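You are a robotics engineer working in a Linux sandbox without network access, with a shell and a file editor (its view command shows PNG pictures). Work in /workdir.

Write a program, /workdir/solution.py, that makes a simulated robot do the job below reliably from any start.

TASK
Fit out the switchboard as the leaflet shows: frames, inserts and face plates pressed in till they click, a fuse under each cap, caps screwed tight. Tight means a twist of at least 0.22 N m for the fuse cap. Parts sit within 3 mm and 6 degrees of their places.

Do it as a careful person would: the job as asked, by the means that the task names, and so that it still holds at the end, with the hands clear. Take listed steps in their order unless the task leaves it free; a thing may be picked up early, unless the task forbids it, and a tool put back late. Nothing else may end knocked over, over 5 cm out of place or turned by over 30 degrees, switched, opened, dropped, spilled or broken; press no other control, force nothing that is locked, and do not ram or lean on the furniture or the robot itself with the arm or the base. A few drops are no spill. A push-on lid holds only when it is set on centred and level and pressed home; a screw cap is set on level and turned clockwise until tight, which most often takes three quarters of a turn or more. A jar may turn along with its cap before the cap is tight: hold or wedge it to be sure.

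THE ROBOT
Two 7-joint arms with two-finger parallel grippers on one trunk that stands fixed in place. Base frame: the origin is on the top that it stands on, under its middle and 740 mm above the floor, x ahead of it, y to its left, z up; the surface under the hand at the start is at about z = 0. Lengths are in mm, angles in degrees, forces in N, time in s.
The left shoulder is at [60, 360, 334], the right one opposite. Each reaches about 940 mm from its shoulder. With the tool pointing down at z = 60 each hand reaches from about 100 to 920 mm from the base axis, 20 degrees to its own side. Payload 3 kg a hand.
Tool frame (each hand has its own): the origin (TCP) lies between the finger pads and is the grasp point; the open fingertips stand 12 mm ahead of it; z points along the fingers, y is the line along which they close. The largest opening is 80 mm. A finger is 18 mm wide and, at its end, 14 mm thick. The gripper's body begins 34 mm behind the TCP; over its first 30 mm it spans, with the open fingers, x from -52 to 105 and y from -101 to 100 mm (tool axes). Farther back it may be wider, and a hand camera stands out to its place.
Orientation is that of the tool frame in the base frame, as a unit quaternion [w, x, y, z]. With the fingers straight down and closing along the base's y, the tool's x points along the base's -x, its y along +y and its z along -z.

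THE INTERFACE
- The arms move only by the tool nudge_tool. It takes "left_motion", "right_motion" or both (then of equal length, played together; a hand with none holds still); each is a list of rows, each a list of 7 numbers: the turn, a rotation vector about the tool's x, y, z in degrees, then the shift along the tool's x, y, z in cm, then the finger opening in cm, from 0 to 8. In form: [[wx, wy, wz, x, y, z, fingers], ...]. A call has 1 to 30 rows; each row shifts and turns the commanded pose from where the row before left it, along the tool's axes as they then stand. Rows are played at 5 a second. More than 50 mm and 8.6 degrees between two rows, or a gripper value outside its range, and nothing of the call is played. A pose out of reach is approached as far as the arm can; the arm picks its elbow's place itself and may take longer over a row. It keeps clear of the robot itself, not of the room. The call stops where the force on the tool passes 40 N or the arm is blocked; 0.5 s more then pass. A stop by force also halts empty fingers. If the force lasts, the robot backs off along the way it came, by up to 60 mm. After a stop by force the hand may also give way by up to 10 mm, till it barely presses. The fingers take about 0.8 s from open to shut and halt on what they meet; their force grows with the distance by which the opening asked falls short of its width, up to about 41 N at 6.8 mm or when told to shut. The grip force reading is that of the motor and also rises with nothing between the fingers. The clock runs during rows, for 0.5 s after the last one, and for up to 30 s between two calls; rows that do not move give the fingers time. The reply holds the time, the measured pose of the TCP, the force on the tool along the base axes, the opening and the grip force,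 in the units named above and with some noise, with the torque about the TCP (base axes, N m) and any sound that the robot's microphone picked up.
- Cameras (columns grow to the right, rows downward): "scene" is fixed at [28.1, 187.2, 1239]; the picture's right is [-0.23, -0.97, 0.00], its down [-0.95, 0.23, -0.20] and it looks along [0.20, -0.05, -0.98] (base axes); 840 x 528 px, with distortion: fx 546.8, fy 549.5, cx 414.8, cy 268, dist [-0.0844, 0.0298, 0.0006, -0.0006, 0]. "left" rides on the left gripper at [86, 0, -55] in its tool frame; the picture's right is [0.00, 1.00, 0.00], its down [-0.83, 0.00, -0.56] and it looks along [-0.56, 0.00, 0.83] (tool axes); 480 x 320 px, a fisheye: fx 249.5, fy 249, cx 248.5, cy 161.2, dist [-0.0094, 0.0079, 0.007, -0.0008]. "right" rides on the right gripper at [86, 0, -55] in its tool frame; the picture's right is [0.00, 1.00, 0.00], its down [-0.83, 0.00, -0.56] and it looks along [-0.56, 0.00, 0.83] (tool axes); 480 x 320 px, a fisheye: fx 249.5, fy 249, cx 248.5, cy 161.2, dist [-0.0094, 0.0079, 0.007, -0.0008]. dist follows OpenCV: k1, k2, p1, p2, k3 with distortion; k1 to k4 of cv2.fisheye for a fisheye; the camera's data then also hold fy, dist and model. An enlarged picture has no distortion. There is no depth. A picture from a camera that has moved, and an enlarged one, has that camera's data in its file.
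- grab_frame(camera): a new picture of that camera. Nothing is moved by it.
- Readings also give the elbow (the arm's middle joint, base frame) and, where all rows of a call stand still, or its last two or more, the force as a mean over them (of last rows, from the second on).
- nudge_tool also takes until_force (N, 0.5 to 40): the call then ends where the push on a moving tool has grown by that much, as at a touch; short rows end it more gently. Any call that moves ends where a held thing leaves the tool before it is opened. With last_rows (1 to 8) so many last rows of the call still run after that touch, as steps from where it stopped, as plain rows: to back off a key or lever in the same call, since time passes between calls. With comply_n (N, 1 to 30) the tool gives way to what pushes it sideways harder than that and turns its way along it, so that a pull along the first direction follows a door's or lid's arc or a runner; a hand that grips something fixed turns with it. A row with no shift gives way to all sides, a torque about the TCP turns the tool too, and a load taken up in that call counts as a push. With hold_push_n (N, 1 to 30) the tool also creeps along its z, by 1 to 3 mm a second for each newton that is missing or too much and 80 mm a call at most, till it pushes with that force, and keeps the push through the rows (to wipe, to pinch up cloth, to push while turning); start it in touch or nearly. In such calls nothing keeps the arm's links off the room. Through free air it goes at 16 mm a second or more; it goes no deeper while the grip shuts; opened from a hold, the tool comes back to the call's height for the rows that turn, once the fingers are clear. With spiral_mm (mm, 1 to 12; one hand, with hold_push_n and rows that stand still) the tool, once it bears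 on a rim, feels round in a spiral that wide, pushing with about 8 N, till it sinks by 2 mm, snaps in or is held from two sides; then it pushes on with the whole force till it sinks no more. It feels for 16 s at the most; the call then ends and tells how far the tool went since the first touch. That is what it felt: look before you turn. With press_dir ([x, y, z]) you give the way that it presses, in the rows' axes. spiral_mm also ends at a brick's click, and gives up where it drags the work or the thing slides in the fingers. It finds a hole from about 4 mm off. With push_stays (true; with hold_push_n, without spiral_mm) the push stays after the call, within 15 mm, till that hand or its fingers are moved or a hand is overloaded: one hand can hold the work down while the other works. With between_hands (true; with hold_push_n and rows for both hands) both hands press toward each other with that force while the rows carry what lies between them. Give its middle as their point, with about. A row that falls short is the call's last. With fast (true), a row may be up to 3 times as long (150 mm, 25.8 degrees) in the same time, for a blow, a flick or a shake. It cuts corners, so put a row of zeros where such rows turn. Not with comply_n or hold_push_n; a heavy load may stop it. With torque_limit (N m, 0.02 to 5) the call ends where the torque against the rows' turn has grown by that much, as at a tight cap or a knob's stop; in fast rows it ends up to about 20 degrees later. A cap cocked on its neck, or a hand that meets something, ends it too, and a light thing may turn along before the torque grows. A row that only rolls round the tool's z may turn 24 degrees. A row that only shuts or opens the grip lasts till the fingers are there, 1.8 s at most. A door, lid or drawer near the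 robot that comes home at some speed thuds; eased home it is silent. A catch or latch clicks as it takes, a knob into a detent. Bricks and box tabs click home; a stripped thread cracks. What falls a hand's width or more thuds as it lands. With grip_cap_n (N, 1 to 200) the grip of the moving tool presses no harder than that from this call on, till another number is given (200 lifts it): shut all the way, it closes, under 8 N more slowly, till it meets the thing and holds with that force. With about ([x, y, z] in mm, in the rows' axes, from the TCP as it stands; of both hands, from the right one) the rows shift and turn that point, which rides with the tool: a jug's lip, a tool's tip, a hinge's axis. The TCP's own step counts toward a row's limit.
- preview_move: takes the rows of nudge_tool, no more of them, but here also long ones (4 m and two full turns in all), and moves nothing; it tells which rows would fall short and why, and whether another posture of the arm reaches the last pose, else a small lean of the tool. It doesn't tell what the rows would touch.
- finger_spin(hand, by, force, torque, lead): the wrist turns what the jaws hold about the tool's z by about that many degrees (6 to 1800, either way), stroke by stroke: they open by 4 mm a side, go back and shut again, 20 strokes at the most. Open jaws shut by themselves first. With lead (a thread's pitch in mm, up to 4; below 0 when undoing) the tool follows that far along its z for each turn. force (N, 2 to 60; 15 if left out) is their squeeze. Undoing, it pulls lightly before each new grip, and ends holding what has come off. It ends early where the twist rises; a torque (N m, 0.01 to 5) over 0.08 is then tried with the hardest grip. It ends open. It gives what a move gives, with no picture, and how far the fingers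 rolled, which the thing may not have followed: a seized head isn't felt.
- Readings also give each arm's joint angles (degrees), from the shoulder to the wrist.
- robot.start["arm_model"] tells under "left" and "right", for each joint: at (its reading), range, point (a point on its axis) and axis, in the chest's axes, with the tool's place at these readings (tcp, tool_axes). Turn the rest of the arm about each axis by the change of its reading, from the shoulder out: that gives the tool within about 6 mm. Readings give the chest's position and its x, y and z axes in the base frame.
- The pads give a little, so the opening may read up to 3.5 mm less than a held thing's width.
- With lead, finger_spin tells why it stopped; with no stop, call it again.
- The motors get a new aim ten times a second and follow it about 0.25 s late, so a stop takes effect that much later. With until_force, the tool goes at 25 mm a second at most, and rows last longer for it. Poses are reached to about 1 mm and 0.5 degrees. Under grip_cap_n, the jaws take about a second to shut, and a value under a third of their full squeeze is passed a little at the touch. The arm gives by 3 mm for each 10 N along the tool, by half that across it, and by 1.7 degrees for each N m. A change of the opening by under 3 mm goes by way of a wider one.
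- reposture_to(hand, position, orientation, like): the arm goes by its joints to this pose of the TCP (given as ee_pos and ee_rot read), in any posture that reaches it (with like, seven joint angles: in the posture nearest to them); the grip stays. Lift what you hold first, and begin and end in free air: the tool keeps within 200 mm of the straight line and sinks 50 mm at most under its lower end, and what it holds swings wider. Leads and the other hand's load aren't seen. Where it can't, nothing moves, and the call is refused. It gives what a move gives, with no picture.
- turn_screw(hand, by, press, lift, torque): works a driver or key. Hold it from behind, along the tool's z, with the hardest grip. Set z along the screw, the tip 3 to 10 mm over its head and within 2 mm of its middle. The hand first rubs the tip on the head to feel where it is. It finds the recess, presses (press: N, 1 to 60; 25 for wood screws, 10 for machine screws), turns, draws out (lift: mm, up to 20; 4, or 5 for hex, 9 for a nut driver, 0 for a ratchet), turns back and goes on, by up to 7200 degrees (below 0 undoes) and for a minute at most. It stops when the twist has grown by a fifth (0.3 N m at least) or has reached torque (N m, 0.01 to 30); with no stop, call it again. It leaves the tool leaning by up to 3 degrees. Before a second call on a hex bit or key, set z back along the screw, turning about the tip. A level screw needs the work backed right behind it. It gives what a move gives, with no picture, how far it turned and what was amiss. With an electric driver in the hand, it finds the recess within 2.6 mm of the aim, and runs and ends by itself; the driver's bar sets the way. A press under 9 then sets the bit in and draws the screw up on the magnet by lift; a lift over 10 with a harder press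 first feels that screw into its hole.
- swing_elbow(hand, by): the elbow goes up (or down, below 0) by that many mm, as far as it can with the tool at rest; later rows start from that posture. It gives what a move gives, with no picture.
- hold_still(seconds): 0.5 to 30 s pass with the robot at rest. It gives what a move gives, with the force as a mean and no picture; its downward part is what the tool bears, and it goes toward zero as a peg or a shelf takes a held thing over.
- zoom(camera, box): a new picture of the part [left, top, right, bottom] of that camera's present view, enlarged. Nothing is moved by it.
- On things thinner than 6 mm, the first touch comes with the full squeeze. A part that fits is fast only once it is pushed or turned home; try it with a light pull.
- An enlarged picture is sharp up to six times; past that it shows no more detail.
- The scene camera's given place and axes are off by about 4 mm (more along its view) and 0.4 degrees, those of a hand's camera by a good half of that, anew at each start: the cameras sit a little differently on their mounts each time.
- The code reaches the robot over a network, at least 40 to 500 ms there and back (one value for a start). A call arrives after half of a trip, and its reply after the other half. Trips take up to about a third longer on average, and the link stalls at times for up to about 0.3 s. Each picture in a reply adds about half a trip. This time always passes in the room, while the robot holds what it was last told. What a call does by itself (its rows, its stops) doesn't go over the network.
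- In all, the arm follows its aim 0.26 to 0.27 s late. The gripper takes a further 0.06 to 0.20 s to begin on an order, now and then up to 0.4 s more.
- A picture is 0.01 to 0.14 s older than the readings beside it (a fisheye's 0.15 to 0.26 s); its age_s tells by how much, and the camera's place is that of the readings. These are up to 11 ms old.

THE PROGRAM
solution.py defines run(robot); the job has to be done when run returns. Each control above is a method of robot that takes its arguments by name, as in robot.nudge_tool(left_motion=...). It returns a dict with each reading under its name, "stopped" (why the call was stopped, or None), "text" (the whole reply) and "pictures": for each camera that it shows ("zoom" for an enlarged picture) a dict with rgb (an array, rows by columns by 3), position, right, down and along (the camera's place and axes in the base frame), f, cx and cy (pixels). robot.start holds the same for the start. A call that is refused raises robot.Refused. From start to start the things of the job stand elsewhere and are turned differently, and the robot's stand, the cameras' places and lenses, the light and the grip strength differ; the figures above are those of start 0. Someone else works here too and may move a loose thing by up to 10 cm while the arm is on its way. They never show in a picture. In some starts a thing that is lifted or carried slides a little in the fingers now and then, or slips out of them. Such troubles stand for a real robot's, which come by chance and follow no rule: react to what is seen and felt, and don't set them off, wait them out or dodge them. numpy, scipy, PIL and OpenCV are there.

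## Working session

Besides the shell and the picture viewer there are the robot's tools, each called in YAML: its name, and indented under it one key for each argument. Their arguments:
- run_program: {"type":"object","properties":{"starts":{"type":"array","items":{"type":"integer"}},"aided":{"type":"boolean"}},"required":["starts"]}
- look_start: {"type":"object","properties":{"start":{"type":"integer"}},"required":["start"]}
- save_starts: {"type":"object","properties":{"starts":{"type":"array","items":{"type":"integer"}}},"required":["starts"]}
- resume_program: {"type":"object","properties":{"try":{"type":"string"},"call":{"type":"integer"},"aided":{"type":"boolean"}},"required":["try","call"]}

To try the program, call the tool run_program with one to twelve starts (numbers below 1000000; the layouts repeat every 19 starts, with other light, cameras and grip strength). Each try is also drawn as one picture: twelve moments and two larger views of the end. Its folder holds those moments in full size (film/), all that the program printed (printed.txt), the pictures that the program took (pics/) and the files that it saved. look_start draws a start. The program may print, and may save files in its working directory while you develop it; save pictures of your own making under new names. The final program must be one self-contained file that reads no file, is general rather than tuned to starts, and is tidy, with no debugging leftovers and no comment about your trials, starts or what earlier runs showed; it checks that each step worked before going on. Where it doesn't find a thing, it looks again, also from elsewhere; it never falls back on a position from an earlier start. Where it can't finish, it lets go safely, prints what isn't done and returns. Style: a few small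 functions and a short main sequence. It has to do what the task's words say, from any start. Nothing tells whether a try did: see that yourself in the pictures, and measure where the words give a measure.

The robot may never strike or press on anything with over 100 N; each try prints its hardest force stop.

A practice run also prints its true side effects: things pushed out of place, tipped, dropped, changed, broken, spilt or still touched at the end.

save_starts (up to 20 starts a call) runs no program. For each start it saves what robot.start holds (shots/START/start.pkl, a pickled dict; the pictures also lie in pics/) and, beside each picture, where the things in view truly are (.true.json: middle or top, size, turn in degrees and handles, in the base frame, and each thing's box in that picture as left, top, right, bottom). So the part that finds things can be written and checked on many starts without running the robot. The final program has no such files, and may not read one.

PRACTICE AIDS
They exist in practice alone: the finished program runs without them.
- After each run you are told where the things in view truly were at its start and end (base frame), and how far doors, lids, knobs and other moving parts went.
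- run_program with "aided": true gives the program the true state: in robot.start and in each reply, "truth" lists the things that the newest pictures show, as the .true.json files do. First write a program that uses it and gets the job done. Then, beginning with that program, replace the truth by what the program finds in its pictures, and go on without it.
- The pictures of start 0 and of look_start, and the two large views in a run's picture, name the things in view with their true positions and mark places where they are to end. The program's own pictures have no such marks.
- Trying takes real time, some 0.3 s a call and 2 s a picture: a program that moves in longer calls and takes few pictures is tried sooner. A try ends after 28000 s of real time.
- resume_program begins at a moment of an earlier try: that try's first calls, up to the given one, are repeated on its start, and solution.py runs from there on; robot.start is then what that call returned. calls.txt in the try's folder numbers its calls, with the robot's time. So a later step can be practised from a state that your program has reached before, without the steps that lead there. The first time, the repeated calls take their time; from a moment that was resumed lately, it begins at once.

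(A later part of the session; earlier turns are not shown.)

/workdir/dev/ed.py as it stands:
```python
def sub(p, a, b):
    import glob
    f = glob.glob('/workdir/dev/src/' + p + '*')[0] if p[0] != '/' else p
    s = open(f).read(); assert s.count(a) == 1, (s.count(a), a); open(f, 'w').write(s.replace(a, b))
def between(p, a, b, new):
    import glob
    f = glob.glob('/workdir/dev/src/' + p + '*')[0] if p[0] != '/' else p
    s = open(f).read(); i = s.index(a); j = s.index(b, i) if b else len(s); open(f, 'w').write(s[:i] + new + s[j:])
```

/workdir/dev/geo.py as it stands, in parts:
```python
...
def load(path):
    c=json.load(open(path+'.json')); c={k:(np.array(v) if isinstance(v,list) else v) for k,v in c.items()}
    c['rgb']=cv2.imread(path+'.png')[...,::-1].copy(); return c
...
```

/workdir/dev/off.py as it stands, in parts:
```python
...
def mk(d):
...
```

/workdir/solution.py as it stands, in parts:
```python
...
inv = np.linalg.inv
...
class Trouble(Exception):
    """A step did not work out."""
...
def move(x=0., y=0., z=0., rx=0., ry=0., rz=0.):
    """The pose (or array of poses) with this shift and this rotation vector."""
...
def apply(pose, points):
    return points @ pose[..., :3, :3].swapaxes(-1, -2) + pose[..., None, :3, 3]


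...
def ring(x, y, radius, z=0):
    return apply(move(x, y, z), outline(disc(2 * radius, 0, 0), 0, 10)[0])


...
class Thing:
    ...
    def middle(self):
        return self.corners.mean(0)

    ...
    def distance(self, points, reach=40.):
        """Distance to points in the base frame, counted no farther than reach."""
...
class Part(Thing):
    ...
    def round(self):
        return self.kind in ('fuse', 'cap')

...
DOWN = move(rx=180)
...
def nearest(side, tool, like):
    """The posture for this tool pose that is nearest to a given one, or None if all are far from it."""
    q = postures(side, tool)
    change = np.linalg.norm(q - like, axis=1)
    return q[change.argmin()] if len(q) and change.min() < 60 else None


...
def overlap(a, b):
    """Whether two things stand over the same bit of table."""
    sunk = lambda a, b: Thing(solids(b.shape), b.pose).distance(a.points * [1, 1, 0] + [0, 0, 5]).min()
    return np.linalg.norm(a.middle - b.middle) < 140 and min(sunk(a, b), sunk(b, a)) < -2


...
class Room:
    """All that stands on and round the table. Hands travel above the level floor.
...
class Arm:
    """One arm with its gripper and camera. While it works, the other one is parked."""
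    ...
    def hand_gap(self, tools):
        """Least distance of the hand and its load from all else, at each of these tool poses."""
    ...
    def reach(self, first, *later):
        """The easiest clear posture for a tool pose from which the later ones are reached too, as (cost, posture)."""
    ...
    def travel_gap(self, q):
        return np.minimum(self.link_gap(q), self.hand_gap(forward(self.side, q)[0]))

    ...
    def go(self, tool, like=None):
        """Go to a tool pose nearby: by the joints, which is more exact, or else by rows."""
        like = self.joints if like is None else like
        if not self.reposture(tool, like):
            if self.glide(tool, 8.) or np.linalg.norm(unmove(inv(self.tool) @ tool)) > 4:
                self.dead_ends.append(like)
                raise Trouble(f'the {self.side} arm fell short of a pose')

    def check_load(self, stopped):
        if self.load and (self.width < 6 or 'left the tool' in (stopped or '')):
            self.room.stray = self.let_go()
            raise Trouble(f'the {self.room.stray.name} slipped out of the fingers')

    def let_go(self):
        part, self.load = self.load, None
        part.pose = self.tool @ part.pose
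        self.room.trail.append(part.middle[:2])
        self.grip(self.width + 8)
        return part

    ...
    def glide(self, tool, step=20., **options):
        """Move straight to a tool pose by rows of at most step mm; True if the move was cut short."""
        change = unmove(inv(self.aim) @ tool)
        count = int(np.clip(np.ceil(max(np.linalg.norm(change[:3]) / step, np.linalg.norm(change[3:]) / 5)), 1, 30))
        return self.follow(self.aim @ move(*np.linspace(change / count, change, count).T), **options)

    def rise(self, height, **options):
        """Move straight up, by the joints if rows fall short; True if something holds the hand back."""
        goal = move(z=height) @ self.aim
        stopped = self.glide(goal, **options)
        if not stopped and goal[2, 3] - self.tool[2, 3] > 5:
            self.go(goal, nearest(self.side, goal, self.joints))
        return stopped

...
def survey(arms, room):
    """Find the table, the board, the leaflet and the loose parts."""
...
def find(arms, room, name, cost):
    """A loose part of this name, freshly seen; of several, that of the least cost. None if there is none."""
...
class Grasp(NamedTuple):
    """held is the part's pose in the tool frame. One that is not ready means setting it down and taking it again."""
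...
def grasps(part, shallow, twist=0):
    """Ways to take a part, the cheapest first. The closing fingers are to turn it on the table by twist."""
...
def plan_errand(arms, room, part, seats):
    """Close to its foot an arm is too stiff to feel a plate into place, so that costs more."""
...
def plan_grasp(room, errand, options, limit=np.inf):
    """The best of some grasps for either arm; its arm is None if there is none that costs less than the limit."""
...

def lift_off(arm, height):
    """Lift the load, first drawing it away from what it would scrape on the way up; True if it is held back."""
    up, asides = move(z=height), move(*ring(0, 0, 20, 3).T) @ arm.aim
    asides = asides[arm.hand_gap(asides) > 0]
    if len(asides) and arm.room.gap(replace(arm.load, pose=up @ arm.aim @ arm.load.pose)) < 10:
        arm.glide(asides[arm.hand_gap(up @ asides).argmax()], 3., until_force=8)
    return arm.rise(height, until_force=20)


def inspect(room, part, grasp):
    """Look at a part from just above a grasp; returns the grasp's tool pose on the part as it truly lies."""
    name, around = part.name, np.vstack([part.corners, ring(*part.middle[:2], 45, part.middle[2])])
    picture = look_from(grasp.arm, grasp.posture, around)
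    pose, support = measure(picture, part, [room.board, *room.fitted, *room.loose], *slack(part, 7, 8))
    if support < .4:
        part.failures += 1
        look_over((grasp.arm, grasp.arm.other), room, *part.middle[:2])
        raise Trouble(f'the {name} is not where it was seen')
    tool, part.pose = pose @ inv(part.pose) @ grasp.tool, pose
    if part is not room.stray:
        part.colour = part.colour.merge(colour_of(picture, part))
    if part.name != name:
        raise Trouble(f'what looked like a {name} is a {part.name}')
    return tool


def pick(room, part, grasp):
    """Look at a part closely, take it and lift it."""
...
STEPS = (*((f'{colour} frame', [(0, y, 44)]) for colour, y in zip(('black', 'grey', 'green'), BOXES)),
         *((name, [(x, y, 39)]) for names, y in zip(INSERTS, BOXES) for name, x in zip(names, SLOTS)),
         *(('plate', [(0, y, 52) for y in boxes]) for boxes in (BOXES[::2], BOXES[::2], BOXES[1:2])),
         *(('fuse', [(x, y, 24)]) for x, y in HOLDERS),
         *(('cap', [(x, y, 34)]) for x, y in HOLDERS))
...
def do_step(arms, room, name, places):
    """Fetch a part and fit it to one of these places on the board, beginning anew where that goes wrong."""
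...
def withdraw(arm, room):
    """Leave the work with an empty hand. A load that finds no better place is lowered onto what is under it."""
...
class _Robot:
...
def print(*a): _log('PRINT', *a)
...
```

View /tmp/a.png

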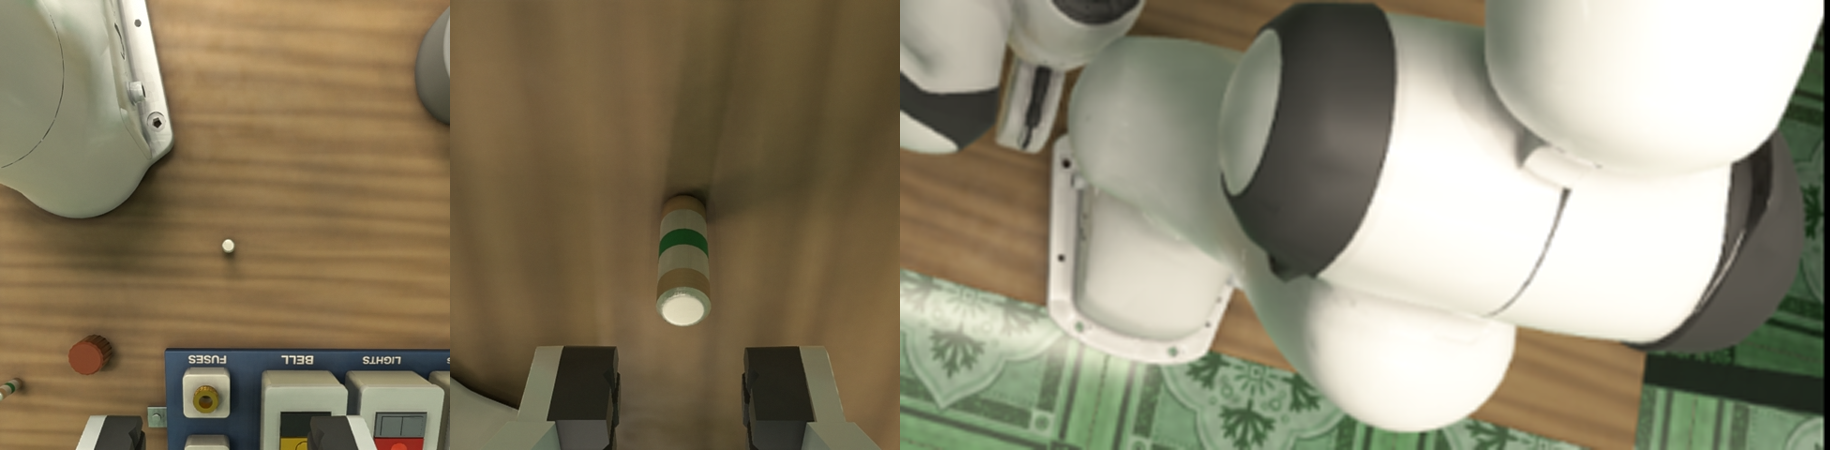

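```bash
cd /workdir; PYTHONPATH=dev python - <<'E'
from ed import *
sub('e', '''    return np.linalg.norm(a.middle - b.middle) < 140 and min(sunk(a, b), sunk(b, a)) < -2
''', '''    apart = np.linalg.norm(a.middle - b.middle)
    return apart < 8 and a.kind == b.kind or apart < 140 and min(sunk(a, b), sunk(b, a)) < -2
''')
sub('e', '"""Whether two things stand over the same bit of table."""', '"""Whether two parts stand over the same bit of table."""')
sub('f', '''                self.dead_ends.append(like)
                raise Trouble(f'the {self.side} arm fell short of a pose')
''', '''                self.dead_ends.append(like)
                self.sidestep(20)
                raise Trouble(f'the {self.side} arm fell short of a pose')

    def sidestep(self, height):
        """Move a little aside, to where the arm has the most room once it has risen by this height."""
        def room_above(tool):
            q = nearest(self.side, move(z=height) @ tool, self.joints)
            return -np.inf if q is None else self.travel_gap(q[None])[0]

        asides = move(*ring(0, 0, 20, 3).T) @ self.aim
        asides = asides[self.hand_gap(asides) > min(self.hand_gap(self.aim), 0)]
        self.glide(max([self.aim, *asides], key=room_above), 3., until_force=8)
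''')
between('h', 'def lift_off(', 'def inspect(', '''def lift_off(arm, height):
    """Lift the load, first drawing it away from what it would scrape on the way up; True if it is held back."""
    lifted = apply(move(z=height) @ arm.aim, arm.load.points)
    if min(thing.distance(lifted).min() for thing in arm.room.fixed) < 10:
        arm.sidestep(height)
    return arm.rise(height, until_force=20)


''')
E
dev/build; cat > /tmp/t16.py <<'E'
from off import *
d = pickle.load(open('/workdir/runs/048_start126/state02.pkl','rb')); arms, room = mk(d)
Arm.glide = lambda s, tool, *a, **k: print('  glide', (tool - s.aim)[:3, 3], s.hand_gap(s.aim), s.hand_gap(tool))
Arm.rise = lambda *a, **k: None
for part in list(room.loose):
    if part.middle[0] > 130: continue
    seat = [room.board.pose @ move(*[p for n,p in STEPS if n==part.name][0][0])]
    e = plan_errand(arms, room, part, seat); g = plan_grasp(room, e, grasps(part, e.shallow))
    if not g.arm: print(part.name, 'none'); continue
    a = g.arm; room.loose.remove(part); a.load = replace(part, pose=g.held); a.aim = g.tool; a.width = g.width; j = a.joints; a.joints = g.posture
    print(part.name, part.middle.round()); lift_off(a, g.hover)
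    room.loose.append(part); a.load = None; a.width = 80; a.joints = j
E
dev/py /tmp/t16.py
cat >> solution.py <<'E'


def run(robot):
    robot = _Robot(robot); room = Room()
    left, right = arms = Arm(robot, 'left', room), Arm(robot, 'right', room)
    left.other, right.other = right, left
    survey(arms, room)
    for p in list(room.loose):
        if p.kind != 'fuse' and np.linalg.norm(p.middle[:2] - [157, -215]) < 10: room.loose.remove(p)
    part = find(arms, room, 'fuse', lambda p: np.linalg.norm(p.middle[:2] - [157, -215]))
    tool = move(*part.middle[:2], 35.8) @ move(rz=90) @ DOWN
    q = nearest('left', move(z=27.5) @ tool, np.array([73.6, 31, 6.5, 119.5, -6.7, 29.8, -65]))
    q = left.reach(move(4, 4, 27.5) @ tool, move(4, 4) @ tool)[1]
    global lift_off
    good = lift_off
    def lift_off(arm, height):
        arm.glide(move(-14.1, -14.1, 3) @ arm.aim, 3., until_force=8); return arm.rise(height, until_force=20)
    try: pick(room, part, Grasp(0, tool, inv(tool) @ part.pose, True, 12, 24, 27.5, left, q))
    except Trouble as why: print(why)
    lift_off = good
    do_step(arms, room, *STEPS[15])
    for arm in arms: withdraw(arm, room)
E
```

```text
1946 solution.py
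green frame [ 82. 223.   7.]
  glide [ 14.14 -14.14   3.  ] -11.000000000000007 -1.4772734204467781
socket [111.  39.  12.]
switch [ 83. -32.  12.]
  glide [ 14.14 -14.14   3.  ] 2.665740176787075 3.666666666666665
cap [  35. -232.   15.]
```

run_program:
  starts: [207]
  aided: true

```text
start 207: the program ran to its end; ended at 209 s after 116 calls; force stops 0; side effects: none; picture: runs/051_start207/film.png
truly, at the start (base frame, mm): cartridge fuse middle [302.0, -441.0, 18.0], turned -96.0 degrees; cartridge fuse middle [157.0, -215.0, 18.0], turned -123.0 degrees; black mounting frame middle [158.0, 163.0, 7.0], turned -80.0 degrees; socket insert middle [211.0, 15.0, 13.0], turned 151.0 degrees; socket insert middle [325.0, -359.0, 13.0], turned -110.0 degrees; socket insert middle [182.0, -447.0, 13.0], turned 170.0 degrees; face plate middle [489.0, -96.0, 5.0], turned 15.0 degrees; grey mounting frame middle [310.0, 364.0, 7.0], turned -64.0 degrees; switch insert middle [571.0, -366.0, 13.0], turned 16.0 degrees; pilot lamp middle [248.0, -444.0, 13.0], turned -115.0 degrees; switch insert middle [336.0, -512.0, 13.0], turned 119.0 degrees; face plate middle [371.0, 191.0, 5.0], turned -108.0 degrees; green mounting frame middle [151.0, -146.0, 7.0], turned 90.0 degrees; blank insert middle [372.0, -433.0, 13.0], turned 121.0 degrees; bell push middle [174.0, -551.0, 13.0], turned 86.0 degrees; blank insert middle [373.0, -585.0, 13.0], turned -33.0 degrees
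truly, at the end (base frame, mm): cartridge fuse middle [302.0, -441.0, 18.0], turned -96.0 degrees; cartridge fuse middle [378.0, -235.0, 42.0], turned -34.0 degrees; black mounting frame middle [158.0, 163.0, 7.0], turned -80.0 degrees; socket insert middle [211.0, 15.0, 13.0], turned 151.0 degrees; socket insert middle [325.0, -359.0, 13.0], turned -110.0 degrees; face plate middle [489.0, -96.0, 5.0], turned 15.0 degrees; grey mounting frame middle [310.0, 364.0, 7.0], turned -64.0 degrees; switch insert middle [571.0, -366.0, 13.0], turned 16.0 degrees; pilot lamp middle [248.0, -444.0, 13.0], turned -115.0 degrees; switch insert middle [336.0, -512.0, 13.0], turned 119.0 degrees; face plate middle [371.0, 191.0, 5.0], turned -108.0 degrees; green mounting frame middle [151.0, -146.0, 7.0], turned 90.0 degrees; blank insert middle [372.0, -433.0, 13.0], turned 121.0 degrees; blank insert middle [373.0, -585.0, 13.0], turned -33.0 degrees; face plate middle [458.0, 364.0, 5.0], turned -6.0 degrees; fuse cap middle [265.0, -354.0, 15.0], turned -89.0 degrees
```

```bash
cd /workdir; dev/log 051_start207 50 120 colour | cut -c1-280
```

```text
55 calibrated left [-0.25 -1.48 -8.75 -0.21 -0.05 -0.11] [339.12 -57.9 -0. 0. -0. 0.17]
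55 survey [('plate', [457.0, 363.0], 0.74), ('grey frame', [308.0, 363.0], 0.6), ('plate', [368.0, 190.0], 0.78), ('socket', [211.0, 14.0], 0.84), ('black frame', [157.0, 163.0], 0.56), ('be
60 look 156 -214 [153. -214. 358.]
60 found fuse [156. -214.7 0. 0. 0. 0.] score 0.85 [-0.22 -0.05 0.72 0.75 nan]
60 grasp left cost 0 w 12 24 ready z [0. -0. -1.] hover 27.5 [75. 31. 5. 120. -5. 29. -6.] cpu 13.4
64 measure fuse [0.04 -0.21 -0. -0. 0. 0.] sup 0.69
66 nudge_ l until_=5 [155.1, -215.8, 36.5] F [-0.2, 0.3, -0.9] w 24.4 
69 nudge_ l until_=8 [143.2, -227.9, 38.1] F [-0.4, 0.1, -0.1] w 10.8 
70 nudge_ l until_=20 [143.2, -227.6, 52.4] F [0.4, -0.1, -0.2] w 10.8 left hand out of reach, approached as far as the arm can: row 2 (row 2: the arm would meet the other arm; short by 14.0
70 REFUSED reposture_to it found no way there; nothing moved [array([76. , 33.7, 5.7, 116.6, -6.7, 30.2, -3.2])] [75.45 32.08 6.43 116.81 -6.55 31.43 -3.5] [141.94 -228.97 66.3]
71 nudge_ l [143.2, -227.5, 52.2] F [0.3, -0.1, -1.1] w 10.8 left hand out of reach, approached as far as the arm can: row 1 (row 1: the arm would meet the other arm; short by 7.0 mm and 0.0
72 nudge_ l until_=8 [156.1, -213.8, 55.4] F [-0.1, 0.2, 0.0] w 10.8 
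72 PRINT the left arm fell short of a pose
72 STEP fuse (38, -178.1, 24) rss 354
72 plan down cpu 1.0 [77. 29. 0. 117. -0. 34. 78.]
76 measure fuse [0.97 0.14 0. -0.01 -0.01 0.] sup 0.61
78 nudge_ l until_=4 [190.9, -220.7, 40.6] F [0.3, -0.2, 0.0] w 10.8 
79 nudge_ l until_=3 [190.6, -220.0, 35.7] F [0.0, -0.2, 0.0] w 10.8 row 7: F changed by as much as was
81 set down [190. -220. 0. 0. 0. 90.] 
91 look 190 -220 [186. -220. 358.]
91 found fuse [190. -220. 0. 0. 0. 0.] score 0.85 [-0.25 -0.06 0.71 0.81 -0.17]
91 grasp left cost 3 w 12 24 ready z [0. -0. -1.] hover 55 [69. 29. 8. 117. -7. 34. -38.] cpu 0.9
95 measure fuse [-0.28 1.17 -0. -0. 0. 0.] sup 0.72
97 nudge_ l until_=5 [189.7, -218.7, 37.5] F [-0.2, 0.3, -0.1] w 24.1 
100 nudge_ l until_=20 [189.5, -220.2, 91.2] F [0.1, 0.8, 0.1] w 10.6 
103 measure fuse [0.04 -0.74 0. -0.01 -0. 0.] sup 0.64
103 seat [0.02 0.6 0.03 0.02 0.02 0.2] level 59.6
105 nudge_ l until_=5 rel [-0.4 -0. 25.5] F [0.0, 0.8, -0.2] w 10.6 
106 repost l rel [-0.4 -0. 24.5] F [-1.1, 0.4, 0.1] w 10.6 
107 repost l rel [-0.3 -0. 19.8] F [0.6, 0.5, 0.5] w 10.6 
108 nudge_ l until_=8 rel [0.8 -0. 0.1] F [-0.2, -0.3, 5.7] w 10.6 
109 nudge_ l rel [0.8 -0. -0.] F [0.6, -0.3, 0.1] w 18.6 
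113 nudge_ l until_=6 rel [0. -0.5 12.5] F [0.2, 0.4, 0.1] w 0.2 row 30: F changed by as much as wa
113 touch fuse -0.2 
```

```bash
cd /workdir; dev/build; cp -r dev/src dev/src_052
```

```text
1946 solution.py
```

run_program:
  starts: [204,208,210,212,213,214,216,218,221,226,227,245]

```text
start 204: the program ran to its end; ended at 2341 s after 1060 calls; force stops 1, the hardest at 40 N; side effects: none; picture: runs/052_start204/film.png
truly, at the start (base frame, mm): cartridge fuse middle [227.0, -163.0, 18.0], turned -107.0 degrees; cartridge fuse middle [162.0, 30.0, 18.0], turned 147.0 degrees; black mounting frame middle [426.0, 518.0, 7.0], turned 98.0 degrees; socket insert middle [463.0, 76.0, 13.0], turned 180.0 degrees; socket insert middle [519.0, -277.0, 13.0], turned 128.0 degrees; socket insert middle [266.0, -247.0, 13.0], turned -170.0 degrees; face plate middle [518.0, 420.0, 5.0], turned -95.0 degrees; grey mounting frame middle [123.0, 517.0, 7.0], turned -31.0 degrees; switch insert middle [329.0, -217.0, 13.0], turned -48.0 degrees; pilot lamp middle [214.0, -55.0, 13.0], turned -89.0 degrees; switch insert middle [382.0, -225.0, 13.0], turned 91.0 degrees; face plate middle [666.0, 513.0, 5.0], turned 79.0 degrees; green mounting frame middle [123.0, 680.0, 7.0], turned -97.0 degrees; blank insert middle [400.0, -137.0, 13.0], turned -107.0 degrees; bell push middle [185.0, 97.0, 13.0], turned -149.0 degrees; blank insert middle [543.0, -182.0, 13.0], turned -23.0 degrees
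truly, at the end (base frame, mm): cartridge fuse middle [302.0, 65.0, 42.0], turned -62.0 degrees; black mounting frame middle [340.0, 328.0, 52.0], turned 90.0 degrees; socket insert middle [364.0, 328.0, 52.0], turned -90.0 degrees; socket insert middle [316.0, 328.0, 52.0], turned -90.0 degrees; socket insert middle [340.0, 328.0, 52.0], turned -90.0 degrees; face plate middle [340.0, 156.0, 57.0], turned 90.0 degrees; grey mounting frame middle [340.0, 242.0, 51.0], turned 90.0 degrees; switch insert middle [364.0, 242.0, 52.0], turned 90.0 degrees; pilot lamp middle [340.0, 242.0, 52.0], turned -90.0 degrees; switch insert middle [316.0, 242.0, 52.0], turned 89.0 degrees; face plate middle [340.0, 328.0, 57.0], turned 90.0 degrees; green mounting frame middle [340.0, 156.0, 51.0], turned 90.0 degrees; blank insert middle [364.0, 156.0, 52.0], turned -90.0 degrees; bell push middle [340.0, 156.0, 52.0], turned -91.0 degrees; blank insert middle [316.0, 156.0, 52.0], turned -90.0 degrees; face plate middle [340.0, 242.0, 57.0], turned -90.0 degrees
fitted 19 calls 1060 sim 2340.8 real 1814 cpu 238 rss 680

start 208: the program ran to its end; ended at 1681 s after 917 calls; force stops 0; side effects: none; picture: runs/052_start208/film.png
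truly, at the start (base frame, mm): cartridge fuse middle [219.0, 64.0, 18.0], turned -100.0 degrees; cartridge fuse middle [445.0, -233.0, 18.0], turned 5.0 degrees; black mounting frame middle [178.0, 251.0, 7.0], turned -168.0 degrees; socket insert middle [162.0, 123.0, 13.0], turned 21.0 degrees; socket insert middle [620.0, -40.0, 13.0], turned 69.0 degrees; socket insert middle [387.0, -120.0, 13.0], turned -137.0 degrees; face plate middle [95.0, 565.0, 5.0], turned 180.0 degrees; grey mounting frame middle [349.0, 700.0, 7.0], turned 136.0 degrees; switch insert middle [73.0, -106.0, 13.0], turned -93.0 degrees; pilot lamp middle [281.0, -112.0, 13.0], turned -147.0 degrees; switch insert middle [84.0, 57.0, 13.0], turned 154.0 degrees; face plate middle [485.0, 588.0, 5.0], turned 13.0 degrees; green mounting frame middle [354.0, 481.0, 7.0], turned 110.0 degrees; blank insert middle [307.0, -177.0, 13.0], turned -97.0 degrees; bell push middle [264.0, -60.0, 13.0], turned -4.0 degrees; blank insert middle [86.0, -34.0, 13.0], turned 29.0 degrees
truly, at the end (base frame, mm): cartridge fuse middle [377.0, 64.0, 42.0], turned -100.0 degrees; cartridge fuse middle [301.0, 64.0, 42.0], turned 51.0 degrees; black mounting frame middle [340.0, 328.0, 51.0], turned -90.0 degrees; socket insert middle [364.0, 328.0, 52.0], turned 90.0 degrees; socket insert middle [316.0, 328.0, 52.0], turned 89.0 degrees; socket insert middle [340.0, 328.0, 52.0], turned -90.0 degrees; face plate middle [340.0, 328.0, 57.0], turned 90.0 degrees; grey mounting frame middle [340.0, 242.0, 51.0], turned 90.0 degrees; switch insert middle [316.0, 242.0, 52.0], turned -90.0 degrees; pilot lamp middle [340.0, 242.0, 52.0], turned -90.0 degrees; switch insert middle [364.0, 242.0, 52.0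], turned -91.0 degrees; face plate middle [340.0, 242.0, 57.0], turned -90.0 degrees; green mounting frame middle [340.0, 156.0, 51.0], turned 90.0 degrees; blank insert middle [364.0, 156.0, 52.0], turned -89.0 degrees; bell push middle [340.0, 156.0, 52.0], turned 90.0 degrees; blank insert middle [316.0, 156.0, 52.0], turned 90.0 degrees
fitted 19 calls 917 sim 1680.7 real 1331 cpu 123 rss 483

start 210: the program ran to its end; ended at 1741 s after 977 calls; force stops 2, the hardest at 40 N; side effects: none; picture: runs/052_start210/film.png
truly, at the start (base frame, mm): cartridge fuse middle [370.0, 10.0, 6.0], turned 90.0 degrees; cartridge fuse middle [254.0, 118.0, 18.0], turned 147.0 degrees; black mounting frame middle [161.0, 197.0, 7.0], turned 117.0 degrees; socket insert middle [305.0, -102.0, 13.0], turned 166.0 degrees; socket insert middle [347.0, -328.0, 13.0], turned -67.0 degrees; socket insert middle [509.0, 63.0, 13.0], turned 142.0 degrees; face plate middle [512.0, 179.0, 5.0], turned -1.0 degrees; grey mounting frame middle [289.0, 724.0, 7.0], turned 52.0 degrees; pilot lamp middle [555.0, -115.0, 13.0], turned 52.0 degrees; switch insert middle [454.0, -187.0, 13.0], turned 174.0 degrees; face plate middle [383.0, 487.0, 5.0], turned -89.0 degrees; green mounting frame middle [619.0, 531.0, 7.0], turned -10.0 degrees; blank insert middle [387.0, -258.0, 13.0], turned 176.0 degrees; blank insert middle [202.0, -311.0, 13.0], turned 97.0 degrees; face plate middle [434.0, 723.0, 5.0], turned -50.0 degrees; fuse cap middle [228.0, -65.0, 15.0], turned 83.0 degrees
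truly, at the end (base frame, mm): cartridge fuse middle [302.0, 65.0, 42.0], turned 101.0 degrees; cartridge fuse middle [378.0, 64.0, 42.0], turned 102.0 degrees; black mounting frame middle [340.0, 328.0, 51.0], turned 90.0 degrees; socket insert middle [340.0, 328.0, 52.0], turned -90.0 degrees; socket insert middle [316.0, 328.0, 52.0], turned 90.0 degrees; socket insert middle [364.0, 328.0, 52.0], turned 90.0 degrees; face plate middle [340.0, 328.0, 57.0], turned -90.0 degrees; grey mounting frame middle [340.0, 242.0, 51.0], turned 90.0 degrees; switch insert middle [316.0, 242.0, 52.0], turned -90.0 degrees; pilot lamp middle [340.0, 242.0, 52.0], turned 90.0 degrees; switch insert middle [364.0, 242.0, 52.0], turned -90.0 degrees; face plate middle [340.0, 242.0, 57.0], turned -90.0 degrees; green mounting frame middle [340.0, 156.0, 51.0], turned -90.0 degrees; blank insert middle [364.0, 156.0, 52.0], turned -90.0 degrees; bell push middle [340.0, 156.0, 52.0], turned -90.0 degrees; blank insert middle [316.0, 156.0, 52.0], turned 91.0 degrees
fitted 19 calls 977 sim 1741.0 real 1367 cpu 135 rss 529

start 212: the program ran to its end; ended at 1746 s after 949 calls; force stops 0; side effects: none; picture: runs/052_start212/film.png
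truly, at the start (base frame, mm): cartridge fuse middle [429.0, -231.0, 18.0], turned 2.0 degrees; cartridge fuse middle [340.0, -136.0, 18.0], turned -106.0 degrees; socket insert middle [103.0, 36.0, 13.0], turned -15.0 degrees; socket insert middle [139.0, 147.0, 13.0], turned -131.0 degrees; socket insert middle [461.0, 98.0, 13.0], turned 39.0 degrees; face plate middle [465.0, 481.0, 5.0], turned -99.0 degrees; grey mounting frame middle [245.0, 668.0, 7.0], turned 5.0 degrees; switch insert middle [356.0, -43.0, 13.0], turned -111.0 degrees; pilot lamp middle [176.0, 230.0, 13.0], turned -46.0 degrees; switch insert middle [234.0, -47.0, 13.0], turned -166.0 degrees; face plate middle [290.0, 848.0, 5.0], turned 61.0 degrees; green mounting frame middle [201.0, 521.0, 7.0], turned -73.0 degrees; blank insert middle [439.0, 323.0, 13.0], turned 54.0 degrees; bell push middle [190.0, 34.0, 13.0], turned 2.0 degrees; blank insert middle [351.0, -219.0, 13.0], turned -9.0 degrees; face plate middle [402.0, 621.0, 5.0], turned -44.0 degrees
truly, at the end (base frame, mm): cartridge fuse middle [328.0, 115.0, 42.0], turned 47.0 degrees; cartridge fuse middle [252.0, 113.0, 42.0], turned -61.0 degrees; socket insert middle [266.0, 378.0, 52.0], turned -90.0 degrees; socket insert middle [314.0, 378.0, 52.0], turned -90.0 degrees; socket insert middle [290.0, 378.0, 52.0], turned 89.0 degrees; face plate middle [290.0, 378.0, 57.0], turned 89.0 degrees; grey mounting frame middle [290.0, 292.0, 51.0], turned 90.0 degrees; switch insert middle [314.0, 292.0, 52.0], turned -90.0 degrees; pilot lamp middle [290.0, 292.0, 52.0], turned -90.0 degrees; switch insert middle [266.0, 292.0, 52.0], turned -90.0 degrees; face plate middle [290.0, 292.0, 57.0], turned -90.0 degrees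; green mounting frame middle [290.0, 206.0, 51.0], turned 90.0 degrees; blank insert middle [314.0, 206.0, 52.0], turned 90.0 degrees; bell push middle [290.0, 206.0, 52.0], turned 90.0 degrees; blank insert middle [266.0, 206.0, 52.0], turned 90.0 degrees; face plate middle [290.0, 206.0, 57.0], turned -90.0 degrees
fitted 19 calls 949 sim 1745.7 real 1385 cpu 153 rss 500

start 213: the program ran to its end; ended at 1544 s after 876 calls; force stops 0; side effects: none; picture: runs/052_start213/film.png
truly, at the start (base frame, mm): cartridge fuse middle [451.0, -87.0, 18.0], turned -139.0 degrees; cartridge fuse middle [454.0, -18.0, 18.0], turned 71.0 degrees; black mounting frame middle [341.0, 191.0, 7.0], turned -157.0 degrees; socket insert middle [423.0, -537.0, 13.0], turned -77.0 degrees; socket insert middle [102.0, -202.0, 13.0], turned 0.0 degrees; socket insert middle [485.0, -249.0, 13.0], turned -140.0 degrees; face plate middle [527.0, 130.0, 5.0], turned -83.0 degrees; grey mounting frame middle [238.0, 385.0, 7.0], turned -130.0 degrees; switch insert middle [368.0, -631.0, 13.0], turned -129.0 degrees; pilot lamp middle [249.0, -311.0, 13.0], turned -164.0 degrees; switch insert middle [301.0, -628.0, 13.0], turned -46.0 degrees; face plate middle [465.0, 231.0, 5.0], turned -90.0 degrees; green mounting frame middle [162.0, 197.0, 7.0], turned 23.0 degrees; blank insert middle [570.0, -549.0, 13.0], turned -102.0 degrees; blank insert middle [512.0, -137.0, 13.0], turned 39.0 degrees; face plate middle [570.0, 366.0, 5.0], turned 132.0 degrees
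truly, at the end (base frame, mm): cartridge fuse middle [378.0, -236.0, 42.0], turned -139.0 degrees; cartridge fuse middle [301.0, -236.0, 42.0], turned 71.0 degrees; black mounting frame middle [340.0, 28.0, 51.0], turned -90.0 degrees; socket insert middle [316.0, 28.0, 52.0], turned 90.0 degrees; socket insert middle [340.0, 28.0, 52.0], turned -90.0 degrees; socket insert middle [364.0, 28.0, 52.0], turned -90.0 degrees; face plate middle [340.0, 28.0, 57.0], turned -90.0 degrees; grey mounting frame middle [340.0, -58.0, 51.0], turned 90.0 degrees; switch insert middle [316.0, -58.0, 52.0], turned -90.0 degrees; pilot lamp middle [340.0, -58.0, 52.0], turned -90.0 degrees; switch insert middle [364.0, -58.0, 52.0], turned 90.0 degrees; face plate middle [340.0, -58.0, 57.0], turned -90.0 degrees; blank insert middle [316.0, -144.0, 52.0], turned -90.0 degrees; bell push middle [340.0, -144.0, 52.0], turned 90.0 degrees; blank insert middle [364.0, -144.0, 52.0], turned 90.0 degrees; face plate middle [340.0, -144.0, 57.0], turned 90.0 degrees
fitted 19 calls 876 sim 1544.2 real 1165 cpu 112 rss 480

start 214: the program ran to its end; ended at 1699 s after 929 calls; force stops 0; side effects: none; picture: runs/052_start214/film.png
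truly, at the start (base frame, mm): cartridge fuse middle [458.0, 65.0, 18.0], turned 111.0 degrees; cartridge fuse middle [276.0, 14.0, 18.0], turned -81.0 degrees; black mounting frame middle [108.0, 544.0, 7.0], turned 99.0 degrees; socket insert middle [493.0, -155.0, 13.0], turned 121.0 degrees; socket insert middle [113.0, 104.0, 13.0], turned -48.0 degrees; socket insert middle [319.0, -230.0, 13.0], turned 166.0 degrees; face plate middle [490.0, 234.0, 5.0], turned -171.0 degrees; grey mounting frame middle [182.0, 683.0, 7.0], turned -37.0 degrees; switch insert middle [413.0, -160.0, 13.0], turned -128.0 degrees; pilot lamp middle [403.0, -23.0, 13.0], turned -121.0 degrees; switch insert middle [526.0, 12.0, 13.0], turned -156.0 degrees; face plate middle [438.0, 548.0, 5.0], turned -84.0 degrees; green mounting frame middle [280.0, 498.0, 7.0], turned -25.0 degrees; blank insert middle [173.0, -276.0, 13.0], turned -26.0 degrees; bell push middle [502.0, -241.0, 13.0], turned -165.0 degrees; blank insert middle [585.0, -135.0, 13.0], turned 122.0 degrees
truly, at the end (base frame, mm): cartridge fuse middle [379.0, 64.0, 42.0], turned 111.0 degrees; cartridge fuse middle [302.0, 64.0, 42.0], turned -80.0 degrees; black mounting frame middle [340.0, 328.0, 51.0], turned -90.0 degrees; socket insert middle [340.0, 328.0, 52.0], turned -90.0 degrees; socket insert middle [364.0, 328.0, 52.0], turned -90.0 degrees; socket insert middle [316.0, 328.0, 52.0], turned -90.0 degrees; face plate middle [340.0, 328.0, 57.0], turned -90.0 degrees; grey mounting frame middle [340.0, 242.0, 51.0], turned -90.0 degrees; switch insert middle [316.0, 242.0, 52.0], turned -89.0 degrees; pilot lamp middle [340.0, 242.0, 52.0], turned -90.0 degrees; switch insert middle [364.0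, 242.0, 52.0], turned -90.0 degrees; face plate middle [340.0, 242.0, 57.0], turned 90.0 degrees; green mounting frame middle [340.0, 156.0, 51.0], turned -90.0 degrees; blank insert middle [316.0, 156.0, 52.0], turned -90.0 degrees; bell push middle [340.0, 156.0, 52.0], turned -89.0 degrees; blank insert middle [364.0, 156.0, 52.0], turned 90.0 degrees
fitted 19 calls 929 sim 1698.5 real 1287 cpu 114 rss 492

start 216: the program ran to its end; ended at 2003 s after 1034 calls; force stops 0; side effects: none; picture: runs/052_start216/film.png
truly, at the start (base frame, mm): cartridge fuse middle [228.0, -250.0, 18.0], turned 108.0 degrees; cartridge fuse middle [433.0, -160.0, 18.0], turned 66.0 degrees; black mounting frame middle [327.0, 153.0, 7.0], turned -72.0 degrees; socket insert middle [622.0, -325.0, 13.0], turned 58.0 degrees; socket insert middle [478.0, -97.0, 13.0], turned 141.0 degrees; socket insert middle [215.0, -400.0, 13.0], turned 138.0 degrees; face plate middle [495.0, 60.0, 5.0], turned 6.0 degrees; grey mounting frame middle [314.0, 264.0, 7.0], turned -73.0 degrees; switch insert middle [253.0, -606.0, 13.0], turned -9.0 degrees; pilot lamp middle [496.0, -541.0, 13.0], turned -77.0 degrees; switch insert middle [119.0, -474.0, 13.0], turned -142.0 degrees; face plate middle [477.0, 270.0, 5.0], turned -112.0 degrees; green mounting frame middle [113.0, 50.0, 7.0], turned 9.0 degrees; blank insert middle [436.0, -508.0, 13.0], turned -9.0 degrees; bell push middle [307.0, -422.0, 13.0], turned -41.0 degrees; blank insert middle [563.0, -469.0, 13.0], turned 86.0 degrees
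truly, at the end (base frame, mm): cartridge fuse middle [302.0, -237.0, 42.0], turned 106.0 degrees; cartridge fuse middle [378.0, -236.0, 42.0], turned 66.0 degrees; black mounting frame middle [340.0, 28.0, 51.0], turned -90.0 degrees; socket insert middle [340.0, 28.0, 52.0], turned 90.0 degrees; socket insert middle [364.0, 28.0, 52.0], turned 90.0 degrees; socket insert middle [316.0, 28.0, 52.0], turned -90.0 degrees; face plate middle [340.0, 28.0, 57.0], turned -90.0 degrees; grey mounting frame middle [340.0, -58.0, 51.0], turned -90.0 degrees; switch insert middle [364.0, -58.0, 52.0], turned 91.0 degrees; pilot lamp middle [340.0, -58.0, 52.0], turned -90.0 degrees; switch insert middle [316.0, -58.0, 52.0], turned 90.0 degrees; face plate middle [340.0, -58.0, 57.0], turned 90.0 degrees; blank insert middle [364.0, -144.0, 52.0], turned 90.0 degrees; bell push middle [340.0, -144.0, 52.0], turned -90.0 degrees; blank insert middle [316.0, -144.0, 52.0], turned 90.0 degrees; face plate middle [340.0, -144.0, 57.0], turned 90.0 degrees
fitted 19 calls 1033 sim 2003.0 real 1591 cpu 195 rss 516

start 218: the program ran to its end; ended at 1707 s after 928 calls; force stops 0; side effects: none; picture: runs/052_start218/film.png
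truly, at the start (base frame, mm): cartridge fuse middle [470.0, -163.0, 18.0], turned 37.0 degrees; cartridge fuse middle [471.0, -254.0, 18.0], turned -7.0 degrees; black mounting frame middle [348.0, 78.0, 7.0], turned -69.0 degrees; socket insert middle [245.0, -453.0, 13.0], turned -107.0 degrees; socket insert middle [181.0, -573.0, 13.0], turned -59.0 degrees; socket insert middle [461.0, -603.0, 13.0], turned 102.0 degrees; face plate middle [497.0, -40.0, 5.0], turned -176.0 degrees; grey mounting frame middle [163.0, 5.0, 7.0], turned -24.0 degrees; switch insert middle [224.0, -248.0, 13.0], turned 144.0 degrees; pilot lamp middle [186.0, -151.0, 13.0], turned 128.0 degrees; switch insert middle [624.0, -553.0, 13.0], turned -179.0 degrees; face plate middle [535.0, 132.0, 5.0], turned 123.0 degrees; green mounting frame middle [105.0, 219.0, 7.0], turned -42.0 degrees; blank insert middle [255.0, -681.0, 13.0], turned -66.0 degrees; bell push middle [163.0, -236.0, 13.0], turned -90.0 degrees; blank insert middle [391.0, -713.0, 13.0], turned 170.0 degrees
truly, at the end (base frame, mm): cartridge fuse middle [302.0, -336.0, 42.0], turned -8.0 degrees; cartridge fuse middle [378.0, -335.0, 42.0], turned 38.0 degrees; black mounting frame middle [340.0, -72.0, 51.0], turned -90.0 degrees; socket insert middle [316.0, -72.0, 52.0], turned 90.0 degrees; socket insert middle [364.0, -72.0, 52.0], turned -90.0 degrees; socket insert middle [340.0, -72.0, 52.0], turned -90.0 degrees; face plate middle [340.0, -72.0, 57.0], turned 90.0 degrees; switch insert middle [364.0, -158.0, 52.0], turned 90.0 degrees; pilot lamp middle [340.0, -158.0, 52.0], turned 90.0 degrees; switch insert middle [316.0, -158.0, 52.0], turned -90.0 degrees; face plate middle [340.0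, -158.0, 57.0], turned 90.0 degrees; blank insert middle [364.0, -244.0, 52.0], turned -90.0 degrees; bell push middle [340.0, -244.0, 52.0], turned -91.0 degrees; blank insert middle [316.0, -244.0, 52.0], turned 90.0 degrees; face plate middle [340.0, -244.0, 57.0], turned 90.0 degrees; fuse cap middle [302.0, -336.0, 49.0], turned -106.0 degrees
fitted 19 calls 927 sim 1707.0 real 1339 cpu 128 rss 488

start 221: the program ran to its end; ended at 1866 s after 1016 calls; force stops 2, the hardest at 40 N; side effects: none; picture: runs/052_start221/film.png
truly, at the start (base frame, mm): cartridge fuse middle [475.0, 198.0, 18.0], turned -135.0 degrees; cartridge fuse middle [398.0, 243.0, 18.0], turned -155.0 degrees; black mounting frame middle [205.0, 447.0, 7.0], turned 39.0 degrees; socket insert middle [111.0, 39.0, 13.0], turned -161.0 degrees; socket insert middle [500.0, -212.0, 13.0], turned 175.0 degrees; socket insert middle [441.0, 132.0, 13.0], turned 32.0 degrees; face plate middle [411.0, 372.0, 5.0], turned -119.0 degrees; switch insert middle [398.0, -184.0, 13.0], turned -73.0 degrees; pilot lamp middle [235.0, -115.0, 13.0], turned 62.0 degrees; switch insert middle [489.0, -330.0, 13.0], turned -144.0 degrees; face plate middle [558.0, 472.0, 5.0], turned -90.0 degrees; green mounting frame middle [82.0, 223.0, 7.0], turned -9.0 degrees; blank insert middle [83.0, -32.0, 13.0], turned 45.0 degrees; bell push middle [147.0, -181.0, 13.0], turned 19.0 degrees; blank insert middle [186.0, 127.0, 13.0], turned 165.0 degrees; face plate middle [608.0, 591.0, 5.0], turned 65.0 degrees
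truly, at the end (base frame, mm): cartridge fuse middle [328.0, 13.0, 42.0], turned 179.0 degrees; cartridge fuse middle [252.0, 14.0, 42.0], turned 161.0 degrees; black mounting frame middle [290.0, 278.0, 51.0], turned -90.0 degrees; socket insert middle [290.0, 278.0, 52.0], turned 90.0 degrees; socket insert middle [266.0, 278.0, 52.0], turned -90.0 degrees; socket insert middle [314.0, 278.0, 52.0], turned 90.0 degrees; face plate middle [290.0, 278.0, 57.0], turned -90.0 degrees; switch insert middle [314.0, 192.0, 52.0], turned -90.0 degrees; pilot lamp middle [290.0, 192.0, 52.0], turned 90.0 degrees; switch insert middle [266.0, 192.0, 52.0], turned -90.0 degrees; face plate middle [290.0, 192.0, 57.0], turned -90.0 degrees; blank insert middle [266.0, 106.0, 52.0], turned -91.0 degrees; bell push middle [290.0, 106.0, 52.0], turned 90.0 degrees; blank insert middle [314.0, 106.0, 52.0], turned 90.0 degrees; face plate middle [290.0, 106.0, 57.0], turned -90.0 degrees; fuse cap middle [252.0, 14.0, 49.0], turned 25.0 degrees
fitted 19 calls 1016 sim 1866.1 real 1466 cpu 175 rss 526

start 226: the program ran to its end; ended at 1817 s after 902 calls; force stops 1, the hardest at 40 N; side effects: none; picture: runs/052_start226/film.png
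truly, at the start (base frame, mm): cartridge fuse middle [302.0, -441.0, 18.0], turned -96.0 degrees; cartridge fuse middle [157.0, -215.0, 18.0], turned -123.0 degrees; black mounting frame middle [158.0, 163.0, 7.0], turned -80.0 degrees; socket insert middle [211.0, 15.0, 13.0], turned 151.0 degrees; socket insert middle [325.0, -359.0, 13.0], turned -110.0 degrees; socket insert middle [182.0, -447.0, 13.0], turned 170.0 degrees; face plate middle [489.0, -96.0, 5.0], turned 15.0 degrees; grey mounting frame middle [310.0, 364.0, 7.0], turned -64.0 degrees; switch insert middle [571.0, -366.0, 13.0], turned 16.0 degrees; pilot lamp middle [248.0, -444.0, 13.0], turned -115.0 degrees; switch insert middle [336.0, -512.0, 13.0], turned 119.0 degrees; face plate middle [371.0, 191.0, 5.0], turned -108.0 degrees; green mounting frame middle [151.0, -146.0, 7.0], turned 90.0 degrees; blank insert middle [372.0, -433.0, 13.0], turned 121.0 degrees; bell push middle [174.0, -551.0, 13.0], turned 86.0 degrees; blank insert middle [373.0, -585.0, 13.0], turned -33.0 degrees
truly, at the end (base frame, mm): cartridge fuse middle [302.0, -236.0, 42.0], turned -81.0 degrees; socket insert middle [364.0, 28.0, 52.0], turned 90.0 degrees; socket insert middle [340.0, 28.0, 52.0], turned -91.0 degrees; socket insert middle [316.0, 28.0, 52.0], turned -90.0 degrees; face plate middle [340.0, 28.0, 57.0], turned -90.0 degrees; grey mounting frame middle [340.0, -58.0, 51.0], turned -90.0 degrees; switch insert middle [364.0, -58.0, 52.0], turned 91.0 degrees; pilot lamp middle [340.0, -58.0, 52.0], turned 90.0 degrees; switch insert middle [316.0, -58.0, 52.0], turned -90.0 degrees; face plate middle [340.0, -58.0, 57.0], turned -90.0 degrees; blank insert middle [364.0, -144.0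, 52.0], turned 90.0 degrees; bell push middle [340.0, -144.0, 52.0], turned 90.0 degrees; blank insert middle [316.0, -144.0, 52.0], turned 90.0 degrees; face plate middle [340.0, -144.0, 57.0], turned -90.0 degrees; fuse cap middle [378.0, -236.0, 49.0], turned -59.0 degrees; fuse cap middle [302.0, -236.0, 49.0], turned 15.0 degrees
fitted 19 calls 901 sim 1817.3 real 1362 cpu 145 rss 498

start 227: the program ran to its end; ended at 1705 s after 910 calls; force stops 1, the hardest at 40 N; side effects: none; picture: runs/052_start227/film.png
truly, at the start (base frame, mm): cartridge fuse middle [219.0, 64.0, 18.0], turned -100.0 degrees; cartridge fuse middle [445.0, -233.0, 18.0], turned 5.0 degrees; black mounting frame middle [178.0, 251.0, 7.0], turned -168.0 degrees; socket insert middle [162.0, 123.0, 13.0], turned 21.0 degrees; socket insert middle [620.0, -40.0, 13.0], turned 69.0 degrees; socket insert middle [387.0, -120.0, 13.0], turned -137.0 degrees; face plate middle [95.0, 565.0, 5.0], turned 180.0 degrees; grey mounting frame middle [349.0, 700.0, 7.0], turned 136.0 degrees; switch insert middle [73.0, -106.0, 13.0], turned -93.0 degrees; pilot lamp middle [281.0, -112.0, 13.0], turned -147.0 degrees; face plate middle [485.0, 588.0, 5.0], turned 13.0 degrees; green mounting frame middle [354.0, 481.0, 7.0], turned 110.0 degrees; blank insert middle [307.0, -177.0, 13.0], turned -97.0 degrees; bell push middle [264.0, -60.0, 13.0], turned -4.0 degrees; blank insert middle [86.0, -34.0, 13.0], turned 29.0 degrees; face plate middle [536.0, 763.0, 5.0], turned -97.0 degrees
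truly, at the end (base frame, mm): cartridge fuse middle [378.0, 65.0, 42.0], turned -100.0 degrees; cartridge fuse middle [301.0, 64.0, 42.0], turned 51.0 degrees; black mounting frame middle [340.0, 328.0, 51.0], turned -90.0 degrees; socket insert middle [364.0, 328.0, 52.0], turned 90.0 degrees; socket insert middle [316.0, 328.0, 52.0], turned 90.0 degrees; socket insert middle [340.0, 328.0, 52.0], turned -90.0 degrees; face plate middle [340.0, 328.0, 57.0], turned 90.0 degrees; grey mounting frame middle [340.0, 242.0, 51.0], turned 90.0 degrees; switch insert middle [316.0, 242.0, 52.0], turned -90.0 degrees; pilot lamp middle [340.0, 242.0, 52.0], turned -90.0 degrees; switch insert middle [364.0, 242.0, 52.0], turned 90.0 degrees; face plate middle [340.0, 242.0, 57.0], turned 90.0 degrees; green mounting frame middle [340.0, 156.0, 51.0], turned 90.0 degrees; blank insert middle [364.0, 156.0, 52.0], turned -91.0 degrees; bell push middle [340.0, 156.0, 52.0], turned 90.0 degrees; blank insert middle [316.0, 156.0, 52.0], turned 90.0 degrees
fitted 19 calls 910 sim 1705.0 real 1257 cpu 118 rss 484

start 245: the program ran to its end; ended at 1860 s after 970 calls; force stops 0; side effects: none; picture: runs/052_start245/film.png
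truly, at the start (base frame, mm): cartridge fuse middle [302.0, -441.0, 18.0], turned -96.0 degrees; cartridge fuse middle [157.0, -215.0, 18.0], turned -123.0 degrees; black mounting frame middle [158.0, 163.0, 7.0], turned -80.0 degrees; socket insert middle [211.0, 15.0, 13.0], turned 151.0 degrees; socket insert middle [324.0, -359.0, 13.0], turned -110.0 degrees; socket insert middle [181.0, -447.0, 13.0], turned 170.0 degrees; face plate middle [488.0, -96.0, 5.0], turned 15.0 degrees; grey mounting frame middle [310.0, 364.0, 7.0], turned -64.0 degrees; switch insert middle [571.0, -366.0, 13.0], turned 16.0 degrees; pilot lamp middle [248.0, -444.0, 13.0], turned -115.0 degrees; switch insert middle [336.0, -512.0, 13.0], turned 119.0 degrees; face plate middle [371.0, 191.0, 5.0], turned -108.0 degrees; green mounting frame middle [151.0, -146.0, 7.0], turned 90.0 degrees; blank insert middle [372.0, -433.0, 13.0], turned 121.0 degrees; bell push middle [174.0, -551.0, 13.0], turned 86.0 degrees; blank insert middle [373.0, -585.0, 13.0], turned -33.0 degrees
truly, at the end (base frame, mm): cartridge fuse middle [302.0, -236.0, 42.0], turned -37.0 degrees; socket insert middle [364.0, 28.0, 52.0], turned 90.0 degrees; socket insert middle [340.0, 28.0, 52.0], turned -90.0 degrees; socket insert middle [316.0, 28.0, 52.0], turned -90.0 degrees; face plate middle [340.0, 28.0, 57.0], turned 90.0 degrees; switch insert middle [364.0, -58.0, 52.0], turned 90.0 degrees; pilot lamp middle [340.0, -58.0, 52.0], turned -90.0 degrees; switch insert middle [316.0, -58.0, 52.0], turned -90.0 degrees; face plate middle [340.0, -58.0, 57.0], turned 90.0 degrees; blank insert middle [364.0, -144.0, 52.0], turned 91.0 degrees; bell push middle [340.0, -144.0, 52.0], turned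 90.0 degrees; blank insert middle [316.0, -144.0, 52.0], turned 91.0 degrees; face plate middle [340.0, -144.0, 57.0], turned -90.0 degrees; fuse cap middle [378.0, -236.0, 49.0], turned -60.0 degrees; fuse cap middle [302.0, -236.0, 49.0], turned 13.0 degrees
fitted 19 calls 969 sim 1860.2 real 1454 cpu 176 rss 519
```

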